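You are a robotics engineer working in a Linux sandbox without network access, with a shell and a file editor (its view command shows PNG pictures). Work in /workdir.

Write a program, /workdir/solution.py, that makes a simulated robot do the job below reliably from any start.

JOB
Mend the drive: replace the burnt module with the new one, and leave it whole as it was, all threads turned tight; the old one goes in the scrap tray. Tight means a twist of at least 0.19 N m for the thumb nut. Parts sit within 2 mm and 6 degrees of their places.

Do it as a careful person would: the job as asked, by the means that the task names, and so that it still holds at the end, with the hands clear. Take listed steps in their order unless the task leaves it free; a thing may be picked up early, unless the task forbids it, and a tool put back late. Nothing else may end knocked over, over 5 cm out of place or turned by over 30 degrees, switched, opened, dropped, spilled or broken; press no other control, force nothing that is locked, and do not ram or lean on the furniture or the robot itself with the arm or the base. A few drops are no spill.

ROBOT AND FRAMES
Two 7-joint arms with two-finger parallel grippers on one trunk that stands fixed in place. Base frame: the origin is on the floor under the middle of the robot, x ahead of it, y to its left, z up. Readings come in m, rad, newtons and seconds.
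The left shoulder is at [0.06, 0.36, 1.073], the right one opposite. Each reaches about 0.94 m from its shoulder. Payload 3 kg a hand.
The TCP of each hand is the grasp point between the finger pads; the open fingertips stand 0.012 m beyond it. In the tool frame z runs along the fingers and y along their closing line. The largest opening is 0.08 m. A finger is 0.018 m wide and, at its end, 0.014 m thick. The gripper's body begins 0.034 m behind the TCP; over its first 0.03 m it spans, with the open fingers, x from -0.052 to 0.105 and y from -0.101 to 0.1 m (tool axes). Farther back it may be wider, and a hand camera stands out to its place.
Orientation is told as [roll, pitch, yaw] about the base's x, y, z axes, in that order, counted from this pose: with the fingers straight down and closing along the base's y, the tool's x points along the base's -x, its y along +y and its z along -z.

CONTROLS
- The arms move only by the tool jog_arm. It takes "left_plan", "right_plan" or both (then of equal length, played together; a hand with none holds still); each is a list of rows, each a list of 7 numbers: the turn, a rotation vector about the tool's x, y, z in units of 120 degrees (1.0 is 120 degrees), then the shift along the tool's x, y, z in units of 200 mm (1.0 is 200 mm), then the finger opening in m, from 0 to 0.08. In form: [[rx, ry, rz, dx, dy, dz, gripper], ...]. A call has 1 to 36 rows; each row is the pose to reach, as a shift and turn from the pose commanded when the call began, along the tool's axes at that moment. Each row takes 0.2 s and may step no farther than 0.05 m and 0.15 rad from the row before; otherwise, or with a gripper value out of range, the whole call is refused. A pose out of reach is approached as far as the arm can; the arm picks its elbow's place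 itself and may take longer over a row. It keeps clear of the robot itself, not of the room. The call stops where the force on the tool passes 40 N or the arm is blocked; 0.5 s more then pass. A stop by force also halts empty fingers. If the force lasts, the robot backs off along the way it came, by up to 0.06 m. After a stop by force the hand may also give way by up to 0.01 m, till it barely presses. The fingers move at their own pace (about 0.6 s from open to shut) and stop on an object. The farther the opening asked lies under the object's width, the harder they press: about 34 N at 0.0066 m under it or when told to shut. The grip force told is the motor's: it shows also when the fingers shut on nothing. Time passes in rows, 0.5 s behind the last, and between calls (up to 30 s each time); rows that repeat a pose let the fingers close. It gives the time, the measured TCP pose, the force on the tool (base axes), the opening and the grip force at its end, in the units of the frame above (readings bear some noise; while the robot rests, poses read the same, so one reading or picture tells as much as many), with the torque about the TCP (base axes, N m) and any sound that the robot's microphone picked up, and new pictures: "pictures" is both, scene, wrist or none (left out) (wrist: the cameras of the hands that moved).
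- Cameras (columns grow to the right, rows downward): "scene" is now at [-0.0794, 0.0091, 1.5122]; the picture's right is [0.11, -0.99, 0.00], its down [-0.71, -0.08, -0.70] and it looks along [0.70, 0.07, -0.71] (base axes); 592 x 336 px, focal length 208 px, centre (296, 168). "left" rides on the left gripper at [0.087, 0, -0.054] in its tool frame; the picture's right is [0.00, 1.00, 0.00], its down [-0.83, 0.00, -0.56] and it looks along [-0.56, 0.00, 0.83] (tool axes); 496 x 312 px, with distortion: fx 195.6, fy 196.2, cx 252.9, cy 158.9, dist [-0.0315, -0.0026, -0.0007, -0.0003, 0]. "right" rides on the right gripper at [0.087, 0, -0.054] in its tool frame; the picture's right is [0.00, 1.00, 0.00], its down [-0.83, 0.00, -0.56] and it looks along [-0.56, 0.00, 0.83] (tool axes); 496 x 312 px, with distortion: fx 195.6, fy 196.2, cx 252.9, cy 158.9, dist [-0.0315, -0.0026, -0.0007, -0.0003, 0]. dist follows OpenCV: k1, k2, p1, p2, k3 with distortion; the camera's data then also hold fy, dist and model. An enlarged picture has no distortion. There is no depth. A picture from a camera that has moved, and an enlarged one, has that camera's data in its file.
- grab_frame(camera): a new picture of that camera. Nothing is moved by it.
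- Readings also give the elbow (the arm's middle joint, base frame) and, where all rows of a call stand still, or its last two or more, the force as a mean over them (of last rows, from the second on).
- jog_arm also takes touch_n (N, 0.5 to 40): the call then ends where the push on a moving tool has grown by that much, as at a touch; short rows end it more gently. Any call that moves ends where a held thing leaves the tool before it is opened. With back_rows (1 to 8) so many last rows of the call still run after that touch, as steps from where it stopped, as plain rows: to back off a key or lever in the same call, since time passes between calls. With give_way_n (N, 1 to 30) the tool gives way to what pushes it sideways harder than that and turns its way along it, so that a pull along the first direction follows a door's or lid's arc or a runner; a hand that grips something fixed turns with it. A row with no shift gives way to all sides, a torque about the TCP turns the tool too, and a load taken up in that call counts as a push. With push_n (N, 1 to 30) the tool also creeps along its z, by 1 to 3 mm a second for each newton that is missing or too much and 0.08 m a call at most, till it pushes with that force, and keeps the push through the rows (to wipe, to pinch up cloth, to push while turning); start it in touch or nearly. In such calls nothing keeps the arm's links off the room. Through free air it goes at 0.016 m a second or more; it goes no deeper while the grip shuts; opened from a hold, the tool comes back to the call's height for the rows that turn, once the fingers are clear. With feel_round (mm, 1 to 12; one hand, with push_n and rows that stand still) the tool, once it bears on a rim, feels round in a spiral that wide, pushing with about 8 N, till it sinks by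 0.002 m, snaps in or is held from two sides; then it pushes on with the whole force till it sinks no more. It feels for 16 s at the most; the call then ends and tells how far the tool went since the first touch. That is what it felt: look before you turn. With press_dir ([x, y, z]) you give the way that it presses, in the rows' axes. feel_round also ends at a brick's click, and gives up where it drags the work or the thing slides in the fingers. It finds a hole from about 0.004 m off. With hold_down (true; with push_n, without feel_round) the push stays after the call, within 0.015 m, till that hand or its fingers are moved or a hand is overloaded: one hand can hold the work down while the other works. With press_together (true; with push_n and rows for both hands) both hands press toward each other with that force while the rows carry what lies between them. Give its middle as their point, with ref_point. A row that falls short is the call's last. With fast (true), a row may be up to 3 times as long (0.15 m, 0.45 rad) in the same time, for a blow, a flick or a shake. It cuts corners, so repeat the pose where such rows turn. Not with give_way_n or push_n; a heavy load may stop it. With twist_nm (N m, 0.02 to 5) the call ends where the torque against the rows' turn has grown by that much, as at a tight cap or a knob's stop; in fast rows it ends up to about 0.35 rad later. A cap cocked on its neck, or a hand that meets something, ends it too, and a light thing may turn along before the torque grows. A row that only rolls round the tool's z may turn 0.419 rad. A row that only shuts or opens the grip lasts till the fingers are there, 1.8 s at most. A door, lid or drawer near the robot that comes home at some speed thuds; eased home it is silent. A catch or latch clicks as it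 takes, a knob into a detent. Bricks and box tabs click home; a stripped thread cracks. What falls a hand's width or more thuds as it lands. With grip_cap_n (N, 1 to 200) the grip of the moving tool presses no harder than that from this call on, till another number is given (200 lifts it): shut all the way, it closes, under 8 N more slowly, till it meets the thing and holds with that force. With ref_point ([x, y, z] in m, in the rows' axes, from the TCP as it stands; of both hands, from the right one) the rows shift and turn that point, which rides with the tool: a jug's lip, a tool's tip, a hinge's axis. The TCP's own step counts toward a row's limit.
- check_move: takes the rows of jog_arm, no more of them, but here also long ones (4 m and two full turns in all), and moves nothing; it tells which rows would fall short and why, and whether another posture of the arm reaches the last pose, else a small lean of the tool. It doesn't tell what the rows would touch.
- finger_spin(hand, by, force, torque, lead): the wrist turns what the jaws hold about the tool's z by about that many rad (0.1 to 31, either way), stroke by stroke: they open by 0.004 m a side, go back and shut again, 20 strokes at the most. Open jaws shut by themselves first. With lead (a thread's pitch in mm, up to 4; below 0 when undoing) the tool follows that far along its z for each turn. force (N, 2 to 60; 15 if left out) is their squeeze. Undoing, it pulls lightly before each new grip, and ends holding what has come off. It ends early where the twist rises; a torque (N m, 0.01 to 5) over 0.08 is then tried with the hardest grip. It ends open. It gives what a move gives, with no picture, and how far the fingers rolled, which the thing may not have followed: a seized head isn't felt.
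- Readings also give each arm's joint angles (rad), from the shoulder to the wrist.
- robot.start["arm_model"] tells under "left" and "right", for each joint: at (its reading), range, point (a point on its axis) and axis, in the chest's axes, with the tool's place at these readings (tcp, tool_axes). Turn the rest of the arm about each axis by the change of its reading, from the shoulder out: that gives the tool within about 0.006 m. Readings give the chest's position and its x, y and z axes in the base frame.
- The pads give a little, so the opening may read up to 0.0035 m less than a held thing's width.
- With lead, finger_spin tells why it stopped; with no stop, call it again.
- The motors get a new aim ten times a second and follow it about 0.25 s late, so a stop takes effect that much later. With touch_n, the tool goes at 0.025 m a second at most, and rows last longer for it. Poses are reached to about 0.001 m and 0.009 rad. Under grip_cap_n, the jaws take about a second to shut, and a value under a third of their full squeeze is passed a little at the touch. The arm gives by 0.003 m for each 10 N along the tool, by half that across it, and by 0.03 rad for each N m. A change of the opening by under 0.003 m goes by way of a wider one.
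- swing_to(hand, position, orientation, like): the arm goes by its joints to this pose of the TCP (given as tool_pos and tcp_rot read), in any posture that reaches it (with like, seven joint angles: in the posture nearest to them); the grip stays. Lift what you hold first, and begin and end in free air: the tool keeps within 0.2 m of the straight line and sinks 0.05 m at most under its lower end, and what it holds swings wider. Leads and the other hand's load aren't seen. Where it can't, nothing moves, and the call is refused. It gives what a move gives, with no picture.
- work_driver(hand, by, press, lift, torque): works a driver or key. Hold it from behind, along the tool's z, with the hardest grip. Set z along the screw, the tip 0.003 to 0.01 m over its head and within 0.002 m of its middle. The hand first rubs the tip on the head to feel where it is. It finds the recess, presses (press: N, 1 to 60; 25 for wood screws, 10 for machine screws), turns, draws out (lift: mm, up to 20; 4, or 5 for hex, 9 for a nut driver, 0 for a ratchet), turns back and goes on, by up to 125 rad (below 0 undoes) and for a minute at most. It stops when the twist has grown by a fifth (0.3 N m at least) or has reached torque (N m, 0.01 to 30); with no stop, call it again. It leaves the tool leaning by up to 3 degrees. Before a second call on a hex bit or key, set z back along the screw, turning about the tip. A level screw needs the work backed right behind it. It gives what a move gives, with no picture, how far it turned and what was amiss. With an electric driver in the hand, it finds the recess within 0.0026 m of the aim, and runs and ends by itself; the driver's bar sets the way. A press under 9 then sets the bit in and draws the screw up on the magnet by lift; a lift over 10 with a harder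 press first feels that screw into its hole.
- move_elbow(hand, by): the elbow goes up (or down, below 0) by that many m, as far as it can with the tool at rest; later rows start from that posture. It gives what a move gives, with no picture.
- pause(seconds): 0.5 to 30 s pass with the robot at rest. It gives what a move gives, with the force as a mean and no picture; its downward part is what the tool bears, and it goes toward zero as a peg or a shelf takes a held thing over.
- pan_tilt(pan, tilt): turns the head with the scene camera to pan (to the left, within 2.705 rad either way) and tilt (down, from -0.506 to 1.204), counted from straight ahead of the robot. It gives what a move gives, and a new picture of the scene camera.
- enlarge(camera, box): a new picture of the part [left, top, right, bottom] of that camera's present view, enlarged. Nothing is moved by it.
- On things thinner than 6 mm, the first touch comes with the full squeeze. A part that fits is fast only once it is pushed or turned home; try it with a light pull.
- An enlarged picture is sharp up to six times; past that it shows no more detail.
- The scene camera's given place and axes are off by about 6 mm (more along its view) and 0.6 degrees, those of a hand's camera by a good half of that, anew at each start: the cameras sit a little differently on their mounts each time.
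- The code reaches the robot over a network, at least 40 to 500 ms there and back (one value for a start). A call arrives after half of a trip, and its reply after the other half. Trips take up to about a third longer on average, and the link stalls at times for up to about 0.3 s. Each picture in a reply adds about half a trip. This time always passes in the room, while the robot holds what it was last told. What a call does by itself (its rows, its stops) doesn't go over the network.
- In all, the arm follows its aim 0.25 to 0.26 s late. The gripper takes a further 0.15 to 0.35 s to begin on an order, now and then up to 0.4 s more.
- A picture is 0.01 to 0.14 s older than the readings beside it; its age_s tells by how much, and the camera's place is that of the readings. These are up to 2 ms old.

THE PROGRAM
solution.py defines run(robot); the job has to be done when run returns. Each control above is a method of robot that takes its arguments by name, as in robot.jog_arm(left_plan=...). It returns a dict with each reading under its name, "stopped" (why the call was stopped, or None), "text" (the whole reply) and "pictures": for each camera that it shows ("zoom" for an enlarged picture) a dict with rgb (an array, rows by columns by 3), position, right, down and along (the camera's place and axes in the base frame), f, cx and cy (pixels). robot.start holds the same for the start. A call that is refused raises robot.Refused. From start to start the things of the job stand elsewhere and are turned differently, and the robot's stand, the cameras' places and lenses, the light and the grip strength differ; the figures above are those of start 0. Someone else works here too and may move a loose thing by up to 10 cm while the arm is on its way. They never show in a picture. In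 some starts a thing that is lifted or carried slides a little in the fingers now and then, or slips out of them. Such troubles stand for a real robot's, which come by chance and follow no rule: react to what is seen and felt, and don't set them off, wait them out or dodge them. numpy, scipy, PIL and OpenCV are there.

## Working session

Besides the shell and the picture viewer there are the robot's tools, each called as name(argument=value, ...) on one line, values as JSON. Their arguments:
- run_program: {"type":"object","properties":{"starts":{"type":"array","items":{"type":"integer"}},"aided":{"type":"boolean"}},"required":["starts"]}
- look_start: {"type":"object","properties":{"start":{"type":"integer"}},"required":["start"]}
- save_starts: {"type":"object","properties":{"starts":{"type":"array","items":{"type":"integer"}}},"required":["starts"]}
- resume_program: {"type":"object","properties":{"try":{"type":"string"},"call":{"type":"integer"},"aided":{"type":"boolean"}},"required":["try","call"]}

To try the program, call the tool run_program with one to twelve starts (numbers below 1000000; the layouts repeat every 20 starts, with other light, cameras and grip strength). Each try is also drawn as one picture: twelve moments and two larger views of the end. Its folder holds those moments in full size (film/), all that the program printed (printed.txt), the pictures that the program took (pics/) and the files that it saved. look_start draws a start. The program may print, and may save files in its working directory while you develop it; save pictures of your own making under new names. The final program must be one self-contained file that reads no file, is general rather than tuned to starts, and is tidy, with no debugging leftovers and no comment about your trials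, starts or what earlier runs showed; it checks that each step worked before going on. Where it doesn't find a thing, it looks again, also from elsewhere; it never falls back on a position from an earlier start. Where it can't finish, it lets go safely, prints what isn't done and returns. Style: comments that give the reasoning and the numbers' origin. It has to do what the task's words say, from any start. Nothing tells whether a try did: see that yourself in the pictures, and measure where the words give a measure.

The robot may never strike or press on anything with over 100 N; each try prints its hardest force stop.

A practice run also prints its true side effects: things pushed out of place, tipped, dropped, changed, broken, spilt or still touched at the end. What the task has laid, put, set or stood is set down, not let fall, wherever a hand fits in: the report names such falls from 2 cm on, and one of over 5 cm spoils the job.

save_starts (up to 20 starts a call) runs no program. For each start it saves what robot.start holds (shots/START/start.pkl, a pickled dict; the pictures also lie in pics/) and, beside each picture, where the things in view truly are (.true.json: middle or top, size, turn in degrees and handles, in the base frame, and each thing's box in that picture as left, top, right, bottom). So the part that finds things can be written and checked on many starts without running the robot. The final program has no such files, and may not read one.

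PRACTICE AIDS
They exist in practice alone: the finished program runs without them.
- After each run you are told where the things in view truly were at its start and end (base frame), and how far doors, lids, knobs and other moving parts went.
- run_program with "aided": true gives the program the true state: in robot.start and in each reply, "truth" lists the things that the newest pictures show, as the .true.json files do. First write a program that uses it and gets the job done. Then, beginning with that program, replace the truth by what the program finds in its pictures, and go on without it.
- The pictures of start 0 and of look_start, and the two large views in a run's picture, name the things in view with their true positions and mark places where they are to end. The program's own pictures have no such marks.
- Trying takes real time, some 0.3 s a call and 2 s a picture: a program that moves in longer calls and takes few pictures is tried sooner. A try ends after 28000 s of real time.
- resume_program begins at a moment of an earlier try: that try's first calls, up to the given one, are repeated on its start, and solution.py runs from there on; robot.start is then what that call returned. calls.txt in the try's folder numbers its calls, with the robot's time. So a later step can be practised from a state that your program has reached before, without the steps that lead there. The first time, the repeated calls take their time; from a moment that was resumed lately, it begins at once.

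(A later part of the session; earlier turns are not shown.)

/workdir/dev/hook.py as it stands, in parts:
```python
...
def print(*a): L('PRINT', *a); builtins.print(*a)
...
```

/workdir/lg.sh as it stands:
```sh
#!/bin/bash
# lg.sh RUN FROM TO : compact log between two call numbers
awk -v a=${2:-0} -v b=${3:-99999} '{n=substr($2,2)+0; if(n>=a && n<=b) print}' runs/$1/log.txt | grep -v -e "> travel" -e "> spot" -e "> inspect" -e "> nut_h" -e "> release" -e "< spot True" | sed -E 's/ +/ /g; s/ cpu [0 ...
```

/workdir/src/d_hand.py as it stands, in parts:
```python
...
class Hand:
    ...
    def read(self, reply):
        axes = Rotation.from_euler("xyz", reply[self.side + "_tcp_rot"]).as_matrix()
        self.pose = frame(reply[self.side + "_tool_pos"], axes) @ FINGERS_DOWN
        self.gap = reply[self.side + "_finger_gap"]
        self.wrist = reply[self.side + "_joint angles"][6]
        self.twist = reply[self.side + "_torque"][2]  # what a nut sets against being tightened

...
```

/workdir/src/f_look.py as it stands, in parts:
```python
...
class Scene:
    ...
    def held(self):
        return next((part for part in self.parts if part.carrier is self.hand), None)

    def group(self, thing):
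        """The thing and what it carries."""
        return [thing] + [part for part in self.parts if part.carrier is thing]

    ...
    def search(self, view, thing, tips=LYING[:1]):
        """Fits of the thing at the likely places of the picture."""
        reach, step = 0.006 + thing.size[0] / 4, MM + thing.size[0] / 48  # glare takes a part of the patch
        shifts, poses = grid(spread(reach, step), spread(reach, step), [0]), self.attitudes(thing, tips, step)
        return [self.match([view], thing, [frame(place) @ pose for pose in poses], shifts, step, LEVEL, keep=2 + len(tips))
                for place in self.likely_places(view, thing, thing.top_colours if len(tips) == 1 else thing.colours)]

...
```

```bash
cd /workdir; ./lg.sh 046_start216 152 322 | grep -v -e "match m.*new_module" -e "> line_up" | grep -e touch_n -e "held" -e "_drive" -e "TROUBLE" -e "> " | cut -c1-175 | head -150
```

```text
326.6 #152 > fit new module
326.6 #152 > pick new module
332.4 #153 jog n24 rz-2.82 d [-143.7 15.8 0.5] g80.0 -> [393.6 90.5 813.1] j7 1.14 gap 80.0 F [-0.1, 0.7, 0.2] Tz 0.0 
333.6 #154 jog n3 rz-0.23 d [10.3 -4.6 1.1] g80.0 -> [384.6 83.2 812.3] j7 1.37 gap 80.0 F [0.6, -0.6, -0.2] Tz 0.0 
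333.6 #155 > take new module
335.5 #156 jog n4 rz-0.02 d [18.9 2.6 21.4] g54.0 -> [369. 74.5 790.4] j7 2.05 gap 53.7 F [-0.3, -0.1, -0.2] Tz -0.05 
336.3 #157 jog n1 rz-0.00 d [3.6 1.3 8.7] g54.0 -> [367. 75.3 781.3] j7 2.08 gap 53.7 F [0.1, 0.7, -0.1] Tz 0.0 
337.1 #158 jog n1 rz0.01 d [-0.2 -0.5 0.4] g54.0 -> [367.7 75.4 780.2] j7 2.04 gap 53.7 F [0.1, 0.7, -0.7] Tz 0.02 
337.9 #159 jog n1 rz-0.00 d [0.1 -0.2 -0.9] g54.0 -> [367.5 74.3 781.2] j7 2.04 gap 53.7 F [-0.2, 1.0, 0.9] Tz -0.01 
339.2 #160 jog n4 rz-0.00 d [4. 0.6 14.4] g54.0 {'touch_n': 10} -> [367.2 74.4 766.3] j7 1.94 gap 53.7 F [0.0, 0.6, -0.9] Tz -0.01 
340.0 #161 jog n1 rz0.00 d [-0.6 0.4 0.2] g54.0 -> [367.1 75.2 766.4] j7 1.90 gap 53.7 F [-0.6, -0.7, 0.2] Tz -0.02 
341.7 #162 jog n1 rz0.00 d [0. 0. 0.] g0.0 -> [367.8 75. 766.1] j7 1.90 gap 38.8 F [-0.2, -0.2, 0.3] Tz -0.03 
341.7 #162 > lift
343.1 #163 jog n4 rz-0.00 d [-5. 0.1 -16.3] g0.0 {'touch_n': 8} -> [366.7 75.9 782.8] j7 1.81 gap 38.8 F [-0.2, -0.9, 0.6] Tz -0.03 
343.1 #164 < held True new module tool off grip [0.1 -0.1 0.4] [-0.1 -0.2 0.1] ERR [0.7 0.8 0.4] y0.2 tilt 0
348.7 #166 jog n17 rz1.48 d [-278.3 -76.1 72.6] g0.0 -> [648.7 174.7 795.7] j7 -0.28 gap 38.7 F [-0.5, 0.0, -0.2] Tz -0.01 
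348.7 #167 < held True new module tool off grip [0.5 -0.1 0.4] [-0.2 -0.7 0.2] ERR [1. -0.4 -0.] y0.3 tilt 0
350.5 #168 jog n4 rz-0.00 d [-48.3 -1.5 20.3] g0.0 -> [676.9 131. 790.3] j7 -0.26 gap 38.7 F [0.5, 0.1, 0.7] Tz 0.01 
350.5 #169 < held True new module tool off grip [0.5 -0.1 0.4] [-0.2 -0.6 0.2] ERR [0.6 -0.4 0.5] y0.4 tilt 1
350.5 #170 match m050_170_drive 0.46 n569 e6.1 (695.7 108.7 740.0 y-144.6 t0.0) ERR [3.7 -2.3 0.] y0.4 tilt 0
352.8 #171 jog n2 rz0.00 d [-9.2 2.1 7.9] g0.0 -> [684.8 123.4 786.8] j7 -0.25 gap 38.7 F [0.7, 0.8, 0.0] Tz 0.03 
353.6 #172 jog n1 rz0.00 d [0.1 0.3 1.] g0.0 -> [684.9 123.2 786.4] j7 -0.24 gap 38.7 F [-3.8, 1.7, 2.2] Tz 0.14 
353.6 #173 < held True new module tool off grip [0.2 -0.2 0.5] [-0.3 -0.7 0.3] ERR [0.4 -0.5 0.9] y0.8 tilt 1
353.6 #174 match m052_174_drive 0.43 n565 e5.4 (696.1 109.1 740.0 y-144.7 t0.0) ERR [4.1 -0.9 0.] y0.3 tilt 0
355.6 #175 jog n1 rz0.01 d [-0.5 0.5 1.1] g0.0 -> [685. 123.3 786.5] j7 -0.25 gap 38.7 F [-6.0, 2.8, 5.2] Tz 0.19 
356.4 #176 jog n1 rz0.01 d [-0. 0.7 0.8] g0.0 -> [685.7 123.3 786.5] j7 -0.25 gap 38.7 F [-9.7, 4.5, 6.3] Tz 0.23 
357.2 #177 jog n1 rz0.00 d [0.4 0.2 0.7] g0.0 -> [685.7 123.6 786.5] j7 -0.26 gap 38.7 F [-7.3, 3.8, 7.1] Tz 0.22 
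357.9 #178 jog n1 rz-0.00 d [0.7 -0. 2.7] g0.0 -> [686.4 124.2 782.5] j7 -0.26 gap 38.7 F [-5.9, 4.6, 7.2] Tz 0.18 
358.7 #179 jog n1 rz-0.00 d [-0.6 -0.9 -1.1] g0.0 -> [686.5 124.3 782.3] j7 -0.26 gap 38.7 F [-2.5, 4.4, 3.4] Tz 0.21 
359.5 #180 jog n1 rz-0.00 d [-0.7 -1.1 -1.3] g0.0 -> [686.4 123.9 782.2] j7 -0.25 gap 38.7 F [-0.9, 5.4, 0.0] Tz 0.16 
360.9 #181 jog n4 rz0.01 d [1.4 -0.8 4.2] g0.0 {'touch_n': 10} -> [686.3 123.9 782.] j7 -0.25 gap 38.7 F [-4.1, 7.9, 8.2] Tz 0.31 
361.9 #182 jog n2 rz0.00 d [-1.8 0. -5.5] g0.0 -> [685.5 122.4 783.2] j7 -0.26 gap 38.7 F [-0.3, 3.9, -0.4] Tz 0.14 
361.9 #183 < held True new module tool off grip [-0.1 -0.2 0.7] [-0.2 -0.7 0.3] ERR [0.7 -0.2 0.9] y0.0 tilt 1
361.9 #184 match m054_184_drive 0.45 n515 e5.7 (696.7 108.3 740.0 y-145.4 t0.0) ERR [3.7 -1.7 0.] y-0.4 tilt 0
363.8 #185 jog n1 rz0.01 d [-1.7 0.6 -1.8] g0.0 -> [685. 121.2 785.] j7 -0.25 gap 38.7 F [-3.0, 3.8, -2.4] Tz 0.05 
364.6 #186 jog n1 rz-0.00 d [-0.1 2.1 -0.7] g0.0 -> [685.7 121.1 785.7] j7 -0.25 gap 38.7 F [-3.6, -1.1, -3.8] Tz -0.04 
365.4 #187 jog n1 rz-0.00 d [0.6 1.6 -0.1] g0.0 -> [685.8 121.1 785.7] j7 -0.26 gap 38.7 F [-6.2, -2.3, -0.6] Tz -0.04 
366.3 #188 jog n1 rz-0.01 d [1.2 1.5 1.7] g0.0 -> [689.8 124.9 784.8] j7 -0.25 gap 38.7 F [0.4, -1.1, 0.8] Tz 0.01 
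367.1 #189 jog n1 rz0.01 d [0.1 -4. 1.1] g0.0 -> [686.8 122.5 783.5] j7 -0.25 gap 38.7 F [-0.2, -0.9, -1.3] Tz 0.0 
368.4 #190 jog n4 rz-0.00 d [1.8 -0.2 5.5] g0.0 {'touch_n': 10} -> [686.2 122.8 781.5] j7 -0.25 gap 38.7 F [-4.1, 3.4, 6.1] Tz -0.06 
369.4 #191 jog n2 rz-0.00 d [-1.9 0. -5.9] g0.0 -> [686.2 121.7 784.3] j7 -0.25 gap 38.7 F [-0.1, -0.3, -0.4] Tz -0.01 
369.4 #192 < held True new module tool off grip [0.6 -0.2 0.2] [-0.2 -0.5 0.2] ERR [0.7 -1. 0.3] y0.6 tilt 1
369.4 #193 match m056_193_drive 0.46 n561 e6.2 (695.4 109.2 740.0 y-146.0 t0.0) ERR [1.4 0.2 0.] y0.0 tilt 0
371.4 #194 jog n1 rz0.01 d [1.8 0.2 -2.5] g0.0 -> [685. 123.2 785.7] j7 -0.26 gap 38.7 F [-0.2, 0.1, 0.2] Tz -0.04 
372.2 #195 jog n1 rz0.00 d [0.7 0.5 -0.4] g0.0 -> [684.8 124.3 786.5] j7 -0.26 gap 38.7 F [0.3, -0.2, -0.3] Tz 0.02 
372.2 #196 < held True new module tool off grip [0.5 -0.3 0.3] [-0.3 -0.5 0.2] ERR [1.4 -0.2 0.7] y0.0 tilt 1
372.2 #197 match m058_197_drive 0.44 n563 e5.7 (697.9 107.9 740.0 y-145.9 t0.0) ERR [3.9 -1.1 0.] y0.1 tilt 0
374.1 #198 jog n1 rz-0.00 d [-2.7 1.1 1.5] g0.0 -> [687.5 122.7 785.6] j7 -0.26 gap 38.7 F [-1.5, 1.2, -0.1] Tz 0.03 
374.1 #199 < held True new module tool off grip [0.6 -0.4 0.2] [-0.4 -0.5 0.2] ERR [1.1 -0.7 0.7] y0.1 tilt 0
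374.1 #200 match m060_200_drive 0.45 n556 e5.9 (697.8 107.8 740.0 y-145.9 t0.0) ERR [3.8 -1.2 0.] y0.1 tilt 0
376.1 #201 jog n1 rz-0.00 d [-0.2 -0.5 -0.2] g0.0 -> [687.4 123.1 786.2] j7 -0.27 gap 38.7 F [0.0, 2.0, -0.8] Tz 0.11 
376.8 #202 jog n1 rz0.00 d [0.4 -1.4 2.3] g0.0 -> [685.8 121.3 783.5] j7 -0.26 gap 38.7 F [-0.5, 0.6, -0.8] Tz -0.02 
377.6 #203 jog n1 rz-0.00 d [0.1 1. -0.4] g0.0 -> [685.8 121.4 783.4] j7 -0.26 gap 38.7 F [0.2, 0.4, -0.3] Tz 0.01 
378.4 #204 jog n1 rz-0.00 d [0. 0.9 -0.5] g0.0 -> [687. 123.1 784.2] j7 -0.26 gap 38.7 F [-0.1, 0.4, -0.6] Tz 0.0 
380.0 #205 jog n5 rz0.00 d [1.4 -1.1 6.2] g0.0 {'touch_n': 10} -> [686.8 122.5 781.8] j7 -0.26 gap 38.7 F [-0.2, 1.1, 6.4] Tz 0.03 
381.0 #206 jog n2 rz-0.00 d [-1.9 0.1 -5.8] g0.0 -> [686.8 122.2 783.4] j7 -0.26 gap 38.7 F [0.3, -0.4, -0.6] Tz -0.02 
381.0 #207 < held True new module tool off grip [0.3 -0.5 0.4] [-0.5 -0.5 0.1] ERR [1.2 -0.1 0.8] y-0.1 tilt 1
381.0 #208 match m062_208_drive 0.44 n527 e5.5 (698.0 107.8 740.0 y-145.8 t0.0) ERR [4. -1.2 0.] y0.2 tilt 0
382.9 #209 jog n1 rz-0.00 d [-1.2 0.5 -2.] g0.0 -> [686.9 121.8 785.2] j7 -0.26 gap 38.7 F [-2.7, 0.3, -2.8] Tz 0.05 
383.7 #210 jog n1 rz0.00 d [-0.1 0.9 -0.6] g0.0 -> [686.9 121.8 786.1] j7 -0.26 gap 38.7 F [-2.6, 0.6, -3.2] Tz 0.04 
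384.5 #211 jog n1 rz0.00 d [0.1 0.9 0.2] g0.0 -> [687.2 121.7 786.4] j7 -0.25 gap 38.7 F [-5.5, 0.8, -1.8] Tz 0.1 
385.3 #212 jog n1 rz0.00 d [1.1 1.6 2.4] g0.0 -> [689.9 124.1 785.3] j7 -0.26 gap 38.7 F [-1.8, 1.6, 1.0] Tz 0.13 
386.0 #213 jog n1 rz-0.01 d [0.3 -1.9 1.4] g0.0 -> [689. 123. 784.1] j7 -0.26 gap 38.7 F [-0.4, 2.9, 0.7] Tz 0.05 
387.7 #214 jog n5 rz0.00 d [2.1 -0.6 5.9] g0.0 {'touch_n': 10} -> [688.6 122.6 782.2] j7 -0.26 gap 38.7 F [-1.1, 1.0, 1.4] Tz 0.02 TOUCH5ged by as much 
388.6 #215 jog n2 rz0.00 d [-1.7 0.1 -5.4] g0.0 -> [688.7 122.9 787.3] j7 -0.26 gap 38.7 F [-0.1, 0.0, -0.9] Tz 0.02 
388.6 #216 < held True new module tool off grip [0.1 -0.5 0.5] [-0.6 -0.5 0.] ERR [0.9 0. 0.9] y0.0 tilt 0
388.6 #217 match m064_217_drive 0.43 n590 e5.7 (695.5 108.8 740.0 y-145.9 t0.0) ERR [0.5 -0.2 0.] y0.1 tilt 0
390.6 #218 jog n1 rz-0.00 d [2.3 -3. 1.3] g0.0 -> [685. 122.7 785.1] j7 -0.26 gap 38.7 F [0.2, -0.1, -1.0] Tz -0.06 
391.4 #219 jog n1 rz-0.00 d [0.1 0.3 -0.7] g0.0 -> [685.2 122.6 786.] j7 -0.26 gap 38.7 F [0.8, 0.8, -0.7] Tz 0.02 
391.4 #220 < held True new module tool off grip [0.3 -0.6 0.4] [-0.6 -0.5 -0.] ERR [1.1 -0.3 0.2] y-0.0 tilt 0
391.4 #221 match m066_221_drive 0.43 n557 e5.4 (698.8 107.6 740.0 y-146.2 t0.0) ERR [3.8 -1.4 0.] y-0.2 tilt 0
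393.4 #222 jog n1 rz0.00 d [-2.2 1.8 0.9] g0.0 -> [688.1 122.2 785.7] j7 -0.27 gap 38.7 F [-1.5, 1.2, -0.7] Tz 0.05 
393.4 #223 < held True new module tool off grip [0.3 -0.6 0.4] [-0.6 -0.5 -0.] ERR [0.5 -0.1 0.2] y0.0 tilt 1
393.4 #224 match m068_224_drive 0.44 n562 e5.6 (698.9 107.8 740.0 y-146.3 t0.0) ERR [3.9 -1.2 0.] y-0.3 tilt 0
395.3 #225 jog n1 rz0.01 d [-0.1 0.3 0.3] g0.0 -> [687.9 122.5 785.5] j7 -0.27 gap 38.7 F [-0.9, 0.6, -1.0] Tz 0.06 
396.1 #226 jog n1 rz-0.00 d [-0.9 0.4 2.1] g0.0 -> [688.4 122. 785.6] j7 -0.26 gap 38.7 F [-7.6, 3.4, 3.2] Tz 0.23 
396.9 #227 jog n1 rz-0.00 d [-0.2 0.2 2.] g0.0 -> [690.3 121.5 785.4] j7 -0.26 gap 38.7 F [-6.8, 3.7, 6.0] Tz 0.26 
397.6 #228 jog n1 rz0.01 d [1.2 -1.1 1.3] g0.0 -> [689.2 120.6 782.] j7 -0.27 gap 38.7 F [-2.0, 1.7, 2.6] Tz 0.09 
398.8 #229 jog n3 rz-0.01 d [2.1 0.3 3.8] g0.0 {'touch_n': 10} -> [689.3 120.6 781.2] j7 -0.27 gap 38.7 F [-1.1, 0.5, 5.6] Tz -0.06 
399.8 #230 jog n2 rz0.00 d [-2. 0. -6.3] g0.0 -> [689.4 121.8 782.8] j7 -0.28 gap 38.7 F [0.2, 0.0, -1.0] Tz 0.02 
399.8 #231 < held True new module tool off grip [0.2 -0.6 0.3] [-0.7 1.3 0.] ERR [0.7 -0.7 0.5] y-0.3 tilt 3
399.8 #232 match m070_232_drive 0.44 n532 e5.6 (700.3 107.3 740.0 y-147.0 t0.0) ERR [3.3 -1.7 0.] y-0.0 tilt 0
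401.7 #233 jog n1 rz0.01 d [-1.7 0.7 -2.8] g0.0 -> [690.3 122.1 786.1] j7 -0.29 gap 38.7 F [0.6, 0.1, 0.3] Tz -0.03 
402.5 #234 jog n1 rz-0.00 d [1.5 -0.3 1.8] g0.0 -> [689.5 122. 783.3] j7 -0.28 gap 38.7 F [-1.1, 0.0, 0.0] Tz 0.03 
403.3 #235 jog n1 rz-0.00 d [0.4 0.5 -0.8] g0.0 -> [689.1 122.9 784.3] j7 -0.28 gap 38.7 F [-0.5, 0.1, -0.5] Tz 0.03 
404.9 #236 jog n5 rz-0.00 d [1.3 0.3 6.2] g0.0 {'touch_n': 10} -> [690.2 122.6 782.] j7 -0.27 gap 38.7 F [-0.7, 0.6, 5.6] Tz 0.0 
405.8 #237 jog n2 rz0.00 d [-1.6 0.1 -5.7] g0.0 -> [689.7 122.3 784.] j7 -0.28 gap 38.7 F [-0.1, -0.9, -0.6] Tz -0.03 
405.8 #237 !! TROUBLE the new module doesn't go down to its place
405.8 #237 > recover
405.8 #237 > lift
407.2 #238 jog n4 rz0.00 d [-4.6 0.2 -16.4] g0.0 {'touch_n': 8} -> [690.3 123. 801.9] j7 -0.29 gap 38.7 F [-0.2, -0.1, -0.1] Tz -0.01 
408.8 #239 jog n5 rz0.00 d [57.8 -0.6 -15.3] g0.0 -> [656.1 171.7 800.8] j7 -0.32 gap 38.7 F [-0.6, 0.2, -0.7] Tz -0.01 
408.8 #239 > park
411.2 #240 jog n8 rz-0.76 d [124.4 -20.4 -9.5] g0.0 -> [571.8 263.1 775.5] j7 0.55 gap 38.7 F [-0.5, 0.3, -0.9] Tz -0.02 
411.2 #241 < held True new module tool off grip [-0.6 -0.4 0.5] [-0.6 1.5 0.] ERR [0.6 0.5 0.8] y0.2 tilt 1
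411.2 #241 > set_down
414.6 #242 jog n11 rz0.00 d [4.4 -0.4 21.4] g0.0 {'touch_n': 5} -> [573.3 262.8 758.4] j7 0.56 gap 38.7 F [0.1, 0.3, 1.1] Tz 0.04 TOUCH11ged by as muc 
415.8 #243 jog n1 rz0.00 d [0. 0. 0.] g49.7 -> [573.3 262.9 758.5] j7 0.56 gap 49.9 F [0.2, 0.4, 0.5] Tz -0.03 
417.1 #244 jog n4 rz0.00 d [-8.1 0.2 -28.8] g49.7 -> [573.4 263. 789.4] j7 0.52 gap 49.9 F [0.6, 0.4, 0.3] Tz -0.03 
417.1 #244 > fit new module
417.1 #244 > pick new module
419.4 #246 jog n4 rz0.00 d [-20.2 0.4 -9.7] g80.0 -> [589.6 259.7 803.3] j7 0.26 gap 80.0 F [-1.1, -0.6, -0.4] Tz -0.02 
419.4 #247 > take new module
421.2 #248 jog n4 rz0.03 d [17.6 3.7 20.5] g54.0 -> [572.1 267.5 782.4] j7 0.52 gap 54.1 F [-0.5, 0.2, -0.4] Tz -0.01 
422.0 #249 jog n1 rz-0.00 d [1.7 -0.3 9.3] g54.0 -> [574.4 265.6 773.3] j7 0.52 gap 54.1 F [0.3, -0.5, 1.1] Tz -0.02 
422.8 #250 jog n1 rz-0.00 d [1.5 1. -0.1] g54.0 -> [573.2 267.4 772.7] j7 0.53 gap 54.1 F [-0.4, 0.1, 0.0] Tz 0.01 
424.1 #251 jog n4 rz-0.00 d [4.2 -0.5 13.8] g54.0 {'touch_n': 10} -> [572.8 267.1 758.4] j7 0.53 gap 54.1 F [-0.2, 0.9, 0.3] Tz 0.01 
425.8 #252 jog n1 rz0.00 d [0. 0. 0.] g0.0 -> [572.9 267.1 758.6] j7 0.53 gap 38.7 F [1.2, -0.4, -0.3] Tz -0.03 
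425.8 #252 > lift
427.2 #253 jog n4 rz0.00 d [-5. -0. -16.2] g0.0 {'touch_n': 8} -> [572.9 266.7 774.9] j7 0.52 gap 38.7 F [-0.6, 1.0, -0.4] Tz -0.01 
427.2 #254 < held True new module tool off grip [0.3 -0.3 0.] [0.1 -0.6 0.] ERR [0.2 0.1 0.9] y-0.3 tilt 0
430.9 #256 jog n9 rz0.73 d [-105.9 -72. 10.3] g0.0 -> [658.6 173.1 796.1] j7 -0.33 gap 38.7 F [0.3, 0.1, -0.4] Tz 0.05 
430.9 #257 < held True new module tool off grip [1.1 -0.4 -0.3] [-0.1 -0.8 0.] ERR [1.2 -0.3 0.1] y0.1 tilt 1
432.7 #258 jog n4 rz0.00 d [-47.1 -1.4 20.5] g0.0 -> [685.2 128.9 790.5] j7 -0.28 gap 38.7 F [0.1, -0.1, -0.3] Tz -0.01 
432.7 #259 < held True new module tool off grip [1.1 -0.5 -0.3] [-0.1 -0.8 0.] ERR [0.9 -0.1 -0.] y0.2 tilt 0
432.7 #260 match m076_260_drive 0.43 n566 e5.4 (700.6 107.0 740.0 y-147.1 t0.0) ERR [3.6 -2. 0.] y-0.1 tilt 0
434.6 #261 jog n1 rz0.00 d [-6.7 0.4 6.5] g0.0 -> [690.2 122.4 785.7] j7 -0.29 gap 38.7 F [0.3, 0.4, -1.3] Tz -0.02 
435.4 #262 jog n1 rz-0.00 d [0.7 -0.1 1.3] g0.0 -> [689.9 122.4 784.3] j7 -0.29 gap 38.7 F [-0.8, -0.7, -0.5] Tz 0.03 
437.0 #263 jog n5 rz-0.00 d [2. 0.1 5.8] g0.0 {'touch_n': 10} -> [689.5 122.1 782.2] j7 -0.27 gap 38.7 F [-1.3, -1.2, 5.4] Tz -0.03 
438.0 #264 jog n2 rz-0.00 d [-1.9 0. -5.7] g0.0 -> [690.3 123.2 785.2] j7 -0.27 gap 38.7 F [0.3, 0.8, -0.5] Tz 0.03 
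438.0 #265 < held True new module tool off grip [1. -0.5 -0.2] [-0.1 -0.8 0.] ERR [1.1 -0.1 0.1] y0.1 tilt 1
438.0 #266 match m078_266_drive 0.44 n559 e5.8 (697.3 108.2 740.0 y-146.9 t0.0) ERR [0.3 -0.8 0.] y0.1 tilt 0
439.9 #267 jog n1 rz0.00 d [2. -2.7 -1.6] g0.0 -> [686.2 123.7 786.4] j7 -0.28 gap 38.7 F [0.3, 0.8, -0.5] Tz 0.04 
439.9 #268 < held True new module tool off grip [0.9 -0.5 -0.1] [-0.2 -0.9 0.] ERR [1.1 -0.7 0.4] y0.1 tilt 0
439.9 #269 match m080_269_drive 0.44 n571 e5.7 (700.5 106.8 740.0 y-147.0 t0.0) ERR [3.5 -2.2 0.] y-0.0 tilt 0
441.9 #270 jog n1 rz0.00 d [-2.7 2.1 1.2] g0.0 -> [689.8 122.2 786.2] j7 -0.28 gap 38.7 F [0.5, 0.5, -0.6] Tz 0.01 
441.9 #271 < held True new module tool off grip [0.9 -0.6 -0.1] [-0.2 -0.9 -0.] ERR [1.6 -0.6 0.2] y-0.4 tilt 1
441.9 #272 match m082_272_drive 0.43 n568 e5.5 (700.8 107.0 740.0 y-146.9 t0.0) ERR [3.8 -2. 0.] y0.1 tilt 0
443.8 #273 jog n1 rz-0.01 d [-0.4 -0.1 0.2] g0.0 -> [689.9 121.7 785.9] j7 -0.27 gap 38.7 F [-1.1, 1.4, 0.2] Tz 0.09 
444.6 #274 jog n1 rz0.00 d [0.8 0.5 1.6] g0.0 -> [689.8 122. 783.5] j7 -0.28 gap 38.7 F [-0.1, 0.1, -0.6] Tz 0.03 
445.4 #275 jog n1 rz0.00 d [-0.2 0.5 -0.6] g0.0 -> [690.2 122.3 783.9] j7 -0.27 gap 38.7 F [-2.1, 0.6, -2.7] Tz 0.07 
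446.9 #276 jog n4 rz0.00 d [1.7 -0. 5.5] g0.0 {'touch_n': 10} -> [690.5 122.7 783.8] j7 -0.27 gap 38.7 F [0.8, 0.3, 1.0] Tz 0.02 TOUCH4ged by as much 
447.7 #277 jog n1 rz0.00 d [-1.3 0.1 -4.1] g0.0 -> [690.2 122.4 787.6] j7 -0.27 gap 38.7 F [-0.4, 0.0, -0.7] Tz 0.01 
447.7 #278 < held True new module tool off grip [0.6 -0.6 0.] [-0.2 -0.8 -0.1] ERR [0.6 -0.5 0.6] y-0.0 tilt 1
447.7 #279 match m084_279_drive 0.45 n574 e5.9 (700.3 107.1 740.0 y-147.0 t0.0) ERR [3.3 -1.9 0.] y-0.0 tilt 0
449.7 #280 jog n1 rz-0.00 d [0.3 -0.6 1.5] g0.0 -> [690.3 122.2 786.6] j7 -0.28 gap 38.7 F [-1.2, 0.4, -0.7] Tz 0.02 
450.5 #281 jog n1 rz0.00 d [0.9 -1.4 2.3] g0.0 -> [688.7 121.8 784.6] j7 -0.28 gap 38.7 F [-0.6, 0.7, 0.0] Tz -0.01 
452.3 #282 jog n5 rz0.00 d [1.6 0.2 6.3] g0.0 {'touch_n': 10} -> [688.9 121.6 781.5] j7 -0.28 gap 38.7 F [-0.7, -0.9, -0.4] Tz -0.02 TOUCH5ged by as much 
453.3 #283 jog n2 rz0.00 d [-2.1 0. -6.2] g0.0 -> [688.5 121.7 788.] j7 -0.28 gap 38.7 F [0.2, -0.3, -0.8] Tz 0.0 
453.3 #284 < held True new module tool off grip [-0.4 -0.5 0.6] [-0.1 -0.5 -0.1] ERR [0.5 0.3 0.3] y-0.2 tilt 2
453.3 #285 match m086_285_drive 0.44 n581 e5.9 (697.8 108.5 740.0 y-147.1 t0.0) ERR [0.8 -0.5 0.] y-0.1 tilt 0
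455.2 #286 jog n1 rz-0.00 d [1.7 0.1 1.5] g0.0 -> [687.5 121.6 785.8] j7 -0.28 gap 38.7 F [0.6, -1.2, -0.6] Tz 0.03 
456.0 #287 jog n1 rz-0.00 d [0.5 1.1 -0.1] g0.0 -> [688.6 123. 785.7] j7 -0.28 gap 38.7 F [0.3, -0.6, -1.1] Tz 0.03 
456.8 #288 jog n1 rz-0.00 d [0.5 0.4 1.8] g0.0 -> [688.6 122.8 784.3] j7 -0.28 gap 38.7 F [-0.6, -0.1, 0.3] Tz 0.01 
457.6 #289 jog n1 rz-0.00 d [0.3 0.5 0.5] g0.0 -> [689.4 123.8 782.9] j7 -0.29 gap 38.7 F [0.4, -0.3, -0.4] Tz -0.01 
458.4 #290 jog n1 rz-0.00 d [-0.5 -0.7 -0.8] g0.0 -> [689.8 122.6 784.5] j7 -0.27 gap 38.7 F [0.1, -0.4, 0.4] Tz -0.02 
460.0 #291 jog n5 rz0.01 d [2.9 -0.4 6.1] g0.0 {'touch_n': 10} -> [687.9 123.2 781.2] j7 -0.28 gap 38.7 F [-3.5, -0.4, 7.8] Tz -0.04 
460.9 #292 jog n2 rz0.00 d [-2. 0.1 -6.3] g0.0 -> [688.8 124.4 784.5] j7 -0.28 gap 38.7 F [0.7, 0.4, -1.1] Tz -0.06 
460.9 #293 < held True new module tool off grip [0.7 -0.5 -0.1] [-0.2 -0.3 -0.1] ERR [1. -0.5 0.9] y-0.2 tilt 1
460.9 #294 match m088_294_drive 0.43 n543 e5.4 (700.7 106.9 740.0 y-147.0 t0.0) ERR [3.7 -2.1 0.] y0.0 tilt 0
```

```bash
cd /workdir; python - <<'EOF'
import cv2,numpy as np
a=[cv2.imread('runs/046_start216/'+n+'.jpg') for n in ('m050_170_drive','m064_217_drive')]
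print([x.shape for x in a]); cv2.imwrite('v/a.png',np.vstack(a))
EOF
grep "match m.*_drive" runs/046_start216/log.txt | sed -E 's/ +/ /g' | cut -c1-120 | sed -n '1,22p'
```

```text
[(468, 744, 3), (468, 744, 3)]
 7.3 #6 match m001_6_drive 0.30 n711 e2.7 (706.5 94.0 740.0 y-142.5 t0.0) ERR [ 15.5 -16. 0. ] y2.5 tilt 0 cpu 4.0
 7.3 #6 match m002_6_drive 0.18 n578 e-0.5 (1097.2 369.2 740.0 y-15.1 t0.0) ERR [406.2 259.2 0. ] y129.9 tilt 0 cpu 3.9
 7.3 #6 match m003_6_drive 0.32 n138 e1.4 (681.3 -229.9 740.0 y-76.8 t0.0) ERR [ -9.7 -339.9 0. ] y68.2 tilt 0 cpu 3.8
 7.3 #6 match m004_6_drive 0.26 n730 e1.7 (724.3 108.0 740.0 y-58.1 t0.0) ERR [33.3 -2. 0. ] y86.9 tilt 0 cpu 3.9
 7.3 #6 match m005_6_drive 0.49 n763 e8.0 (700.0 110.7 740.0 y-143.8 t0.0) ERR [9. 0.7 0. ] y1.2 tilt 0 cpu 3.7
 7.3 #6 match m006_6_drive 0.23 n470 e0.6 (693.2 -166.9 740.0 y133.6 t0.0) ERR [ 2.2 -276.9 0. ] y-81.4 tilt 0 cpu 3.7
 44.8 #12 match m015_12_drive 0.67 n1222 e16.6 (691.8 112.0 744.9 y-144.4 t0.7) ERR [0.3 2.2 4.9] y0.6 tilt 0 cpu 0.9
 44.8 #12 match m016_12_drive 0.68 n1252 e17.0 (694.5 109.8 744.9 y-144.5 t0.6) ERR [3.2 0.2 4.9] y0.5 tilt 0 cpu 0.7
 44.8 #12 match m017_12_drive 0.68 n1275 e17.2 (690.6 107.2 744.1 y-144.4 t0.3) ERR [-0.2 -2.9 4.1] y0.6 tilt 0 cpu 0.7
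 51.5 #14 match m020_14_drive 0.65 n1250 e16.0 (691.2 109.9 740.0 y-144.7 t0.0) ERR [ 0.2 -0.1 0. ] y0.3 tilt 0 cpu 1.2
 145.9 #52 match m024_52_drive 0.62 n1243 e14.9 (691.5 110.5 740.0 y-145.0 t0.0) ERR [0.5 0.5 0. ] y-0.0 tilt 0 cpu 1.1
 231.3 #88 match m028_88_drive 0.72 n1178 e17.8 (692.2 110.8 740.0 y-144.7 t0.0) ERR [ 0.2 -0.2 0. ] y0.3 tilt 0 cpu 1.2
 256.7 #106 match m032_106_drive 0.66 n1095 e15.4 (692.2 110.9 740.0 y-144.6 t0.0) ERR [0.2 0.9 0. ] y0.4 tilt 0 cpu 0.9
 279.9 #121 match m036_121_drive 0.63 n1134 e14.5 (692.1 111.2 740.0 y-144.6 t0.0) ERR [0.1 1.2 0. ] y0.4 tilt 0 cpu 0.9
 302.9 #134 match m040_134_drive 0.68 n1139 e16.2 (692.5 110.7 740.0 y-144.6 t0.0) ERR [0.5 0.7 0. ] y0.4 tilt 0 cpu 0.9
 350.5 #170 match m050_170_drive 0.46 n569 e6.1 (695.7 108.7 740.0 y-144.6 t0.0) ERR [ 3.7 -2.3 0. ] y0.4 tilt 0 cpu 0.7
 353.6 #174 match m052_174_drive 0.43 n565 e5.4 (696.1 109.1 740.0 y-144.7 t0.0) ERR [ 4.1 -0.9 0. ] y0.3 tilt 0 cpu 0.6
 361.9 #184 match m054_184_drive 0.45 n515 e5.7 (696.7 108.3 740.0 y-145.4 t0.0) ERR [ 3.7 -1.7 0. ] y-0.4 tilt 0 cpu 0.
 369.4 #193 match m056_193_drive 0.46 n561 e6.2 (695.4 109.2 740.0 y-146.0 t0.0) ERR [1.4 0.2 0. ] y0.0 tilt 0 cpu 0.6
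 372.2 #197 match m058_197_drive 0.44 n563 e5.7 (697.9 107.9 740.0 y-145.9 t0.0) ERR [ 3.9 -1.1 0. ] y0.1 tilt 0 cpu 0.6
 374.1 #200 match m060_200_drive 0.45 n556 e5.9 (697.8 107.8 740.0 y-145.9 t0.0) ERR [ 3.8 -1.2 0. ] y0.1 tilt 0 cpu 0.6
 381.0 #208 match m062_208_drive 0.44 n527 e5.5 (698.0 107.8 740.0 y-145.8 t0.0) ERR [ 4. -1.2 0. ] y0.2 tilt 0 cpu 0.6
```

View /workdir/v/a.png

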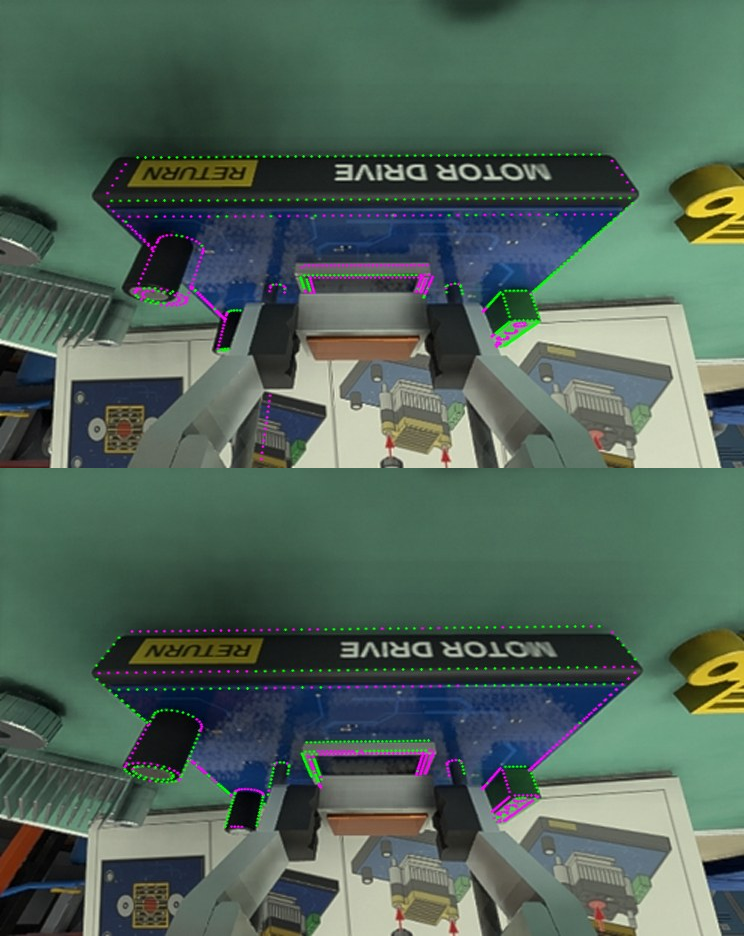

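```bash
cd /workdir; cat > dev/t41.py <<'EOF'
exec(open('/workdir/dev/vt.py').read())
import re
# drive fits made while the new module is held, from the logs
for run in sorted(sum((glob.glob('/workdir/runs/%s_*'%r) for r in sys.argv[1:]),[])):
    L=open(run+'/log.txt').read().split('\n'); out=[]; held=None
    for i,l in enumerate(L):
        if '< held' in l: held=(l,i)
        m=re.search(r'match m\d+_\d+_drive ([\d.]+) n(\d+).*ERR \[([^\]]*)\]',l)
        if m and held and 'new module' in held[0] and i-held[1]<4:
            e=np.array(m.group(3).split(),float); out.append('%s:%.1f'%(m.group(1),np.hypot(*e[:2])))
    print(run.split('/')[-1],' '.join(out[:12]))
EOF
python dev/t41.py 037 038 039 042 044 046; grep "< mount" runs/046_start216/log.txt runs/044_start216/log.txt
```

```text
037_start11 
038_start23 0.57:0.5
038_start25 0.54:0.6
038_start26 0.49:0.6
038_start28 0.44:3.8 0.44:3.6 0.48:1.2
038_start30 0.43:1.2
038_start31 0.50:0.8
038_start35 0.46:0.7
038_start39 0.55:0.3
039_start25 
042_start1 0.51:1.1
042_start11 0.47:0.2
042_start14 0.52:0.3
042_start16 0.47:4.0 0.46:4.2 0.49:1.2 0.48:1.2
042_start17 0.50:0.3 0.47:0.3
042_start18 0.49:1.0 0.57:0.7 0.51:0.9 0.51:1.2
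042_start19 0.48:0.7
042_start2 0.47:0.8
042_start3 0.51:0.8
042_start4 0.51:0.6
042_start7 0.44:0.8
042_start9 0.42:0.4
044_start0 0.51:0.6 0.49:0.5
044_start11 0.52:0.7
044_start14 0.47:0.1
044_start18 0.55:0.7
044_start19 0.55:1.0
044_start202 0.45:1.4 0.45:1.3
044_start203 
044_start205 0.44:1.1
044_start208 0.39:1.4
044_start209 0.38:1.4 0.37:1.5
044_start216 0.43:0.6
044_start7 0.51:0.6 0.43:0.8
046_start1 0.53:0.3
046_start11 0.53:0.5
046_start202 0.47:0.9 0.48:1.0
046_start216 0.46:4.4 0.43:4.2 0.45:4.1 0.46:1.4 0.44:4.1 0.45:4.0 0.44:4.2 0.43:0.5 0.43:4.0 0.44:4.1 0.44:3.7 0.43:4.1
046_start4 0.53:0.2
046_start7 0.46:0.4
runs/046_start216/log.txt:  44.8 #12   < mount [-1.8 -1.   4.3] [ 0.38 -0.31  0.16] (691.5 109.7 740.0 y-144.6 t0.0) ERR [ 0.5 -0.3  0. ] y0.4 tilt 0
runs/044_start216/log.txt:  41.2 #12   < mount [-1.7 -1.1  4.1] [ 0.33 -0.33  0.12] (691.4 109.7 740.0 y-144.6 t0.0) ERR [ 0.4 -0.3  0. ] y0.4 tilt 0
```

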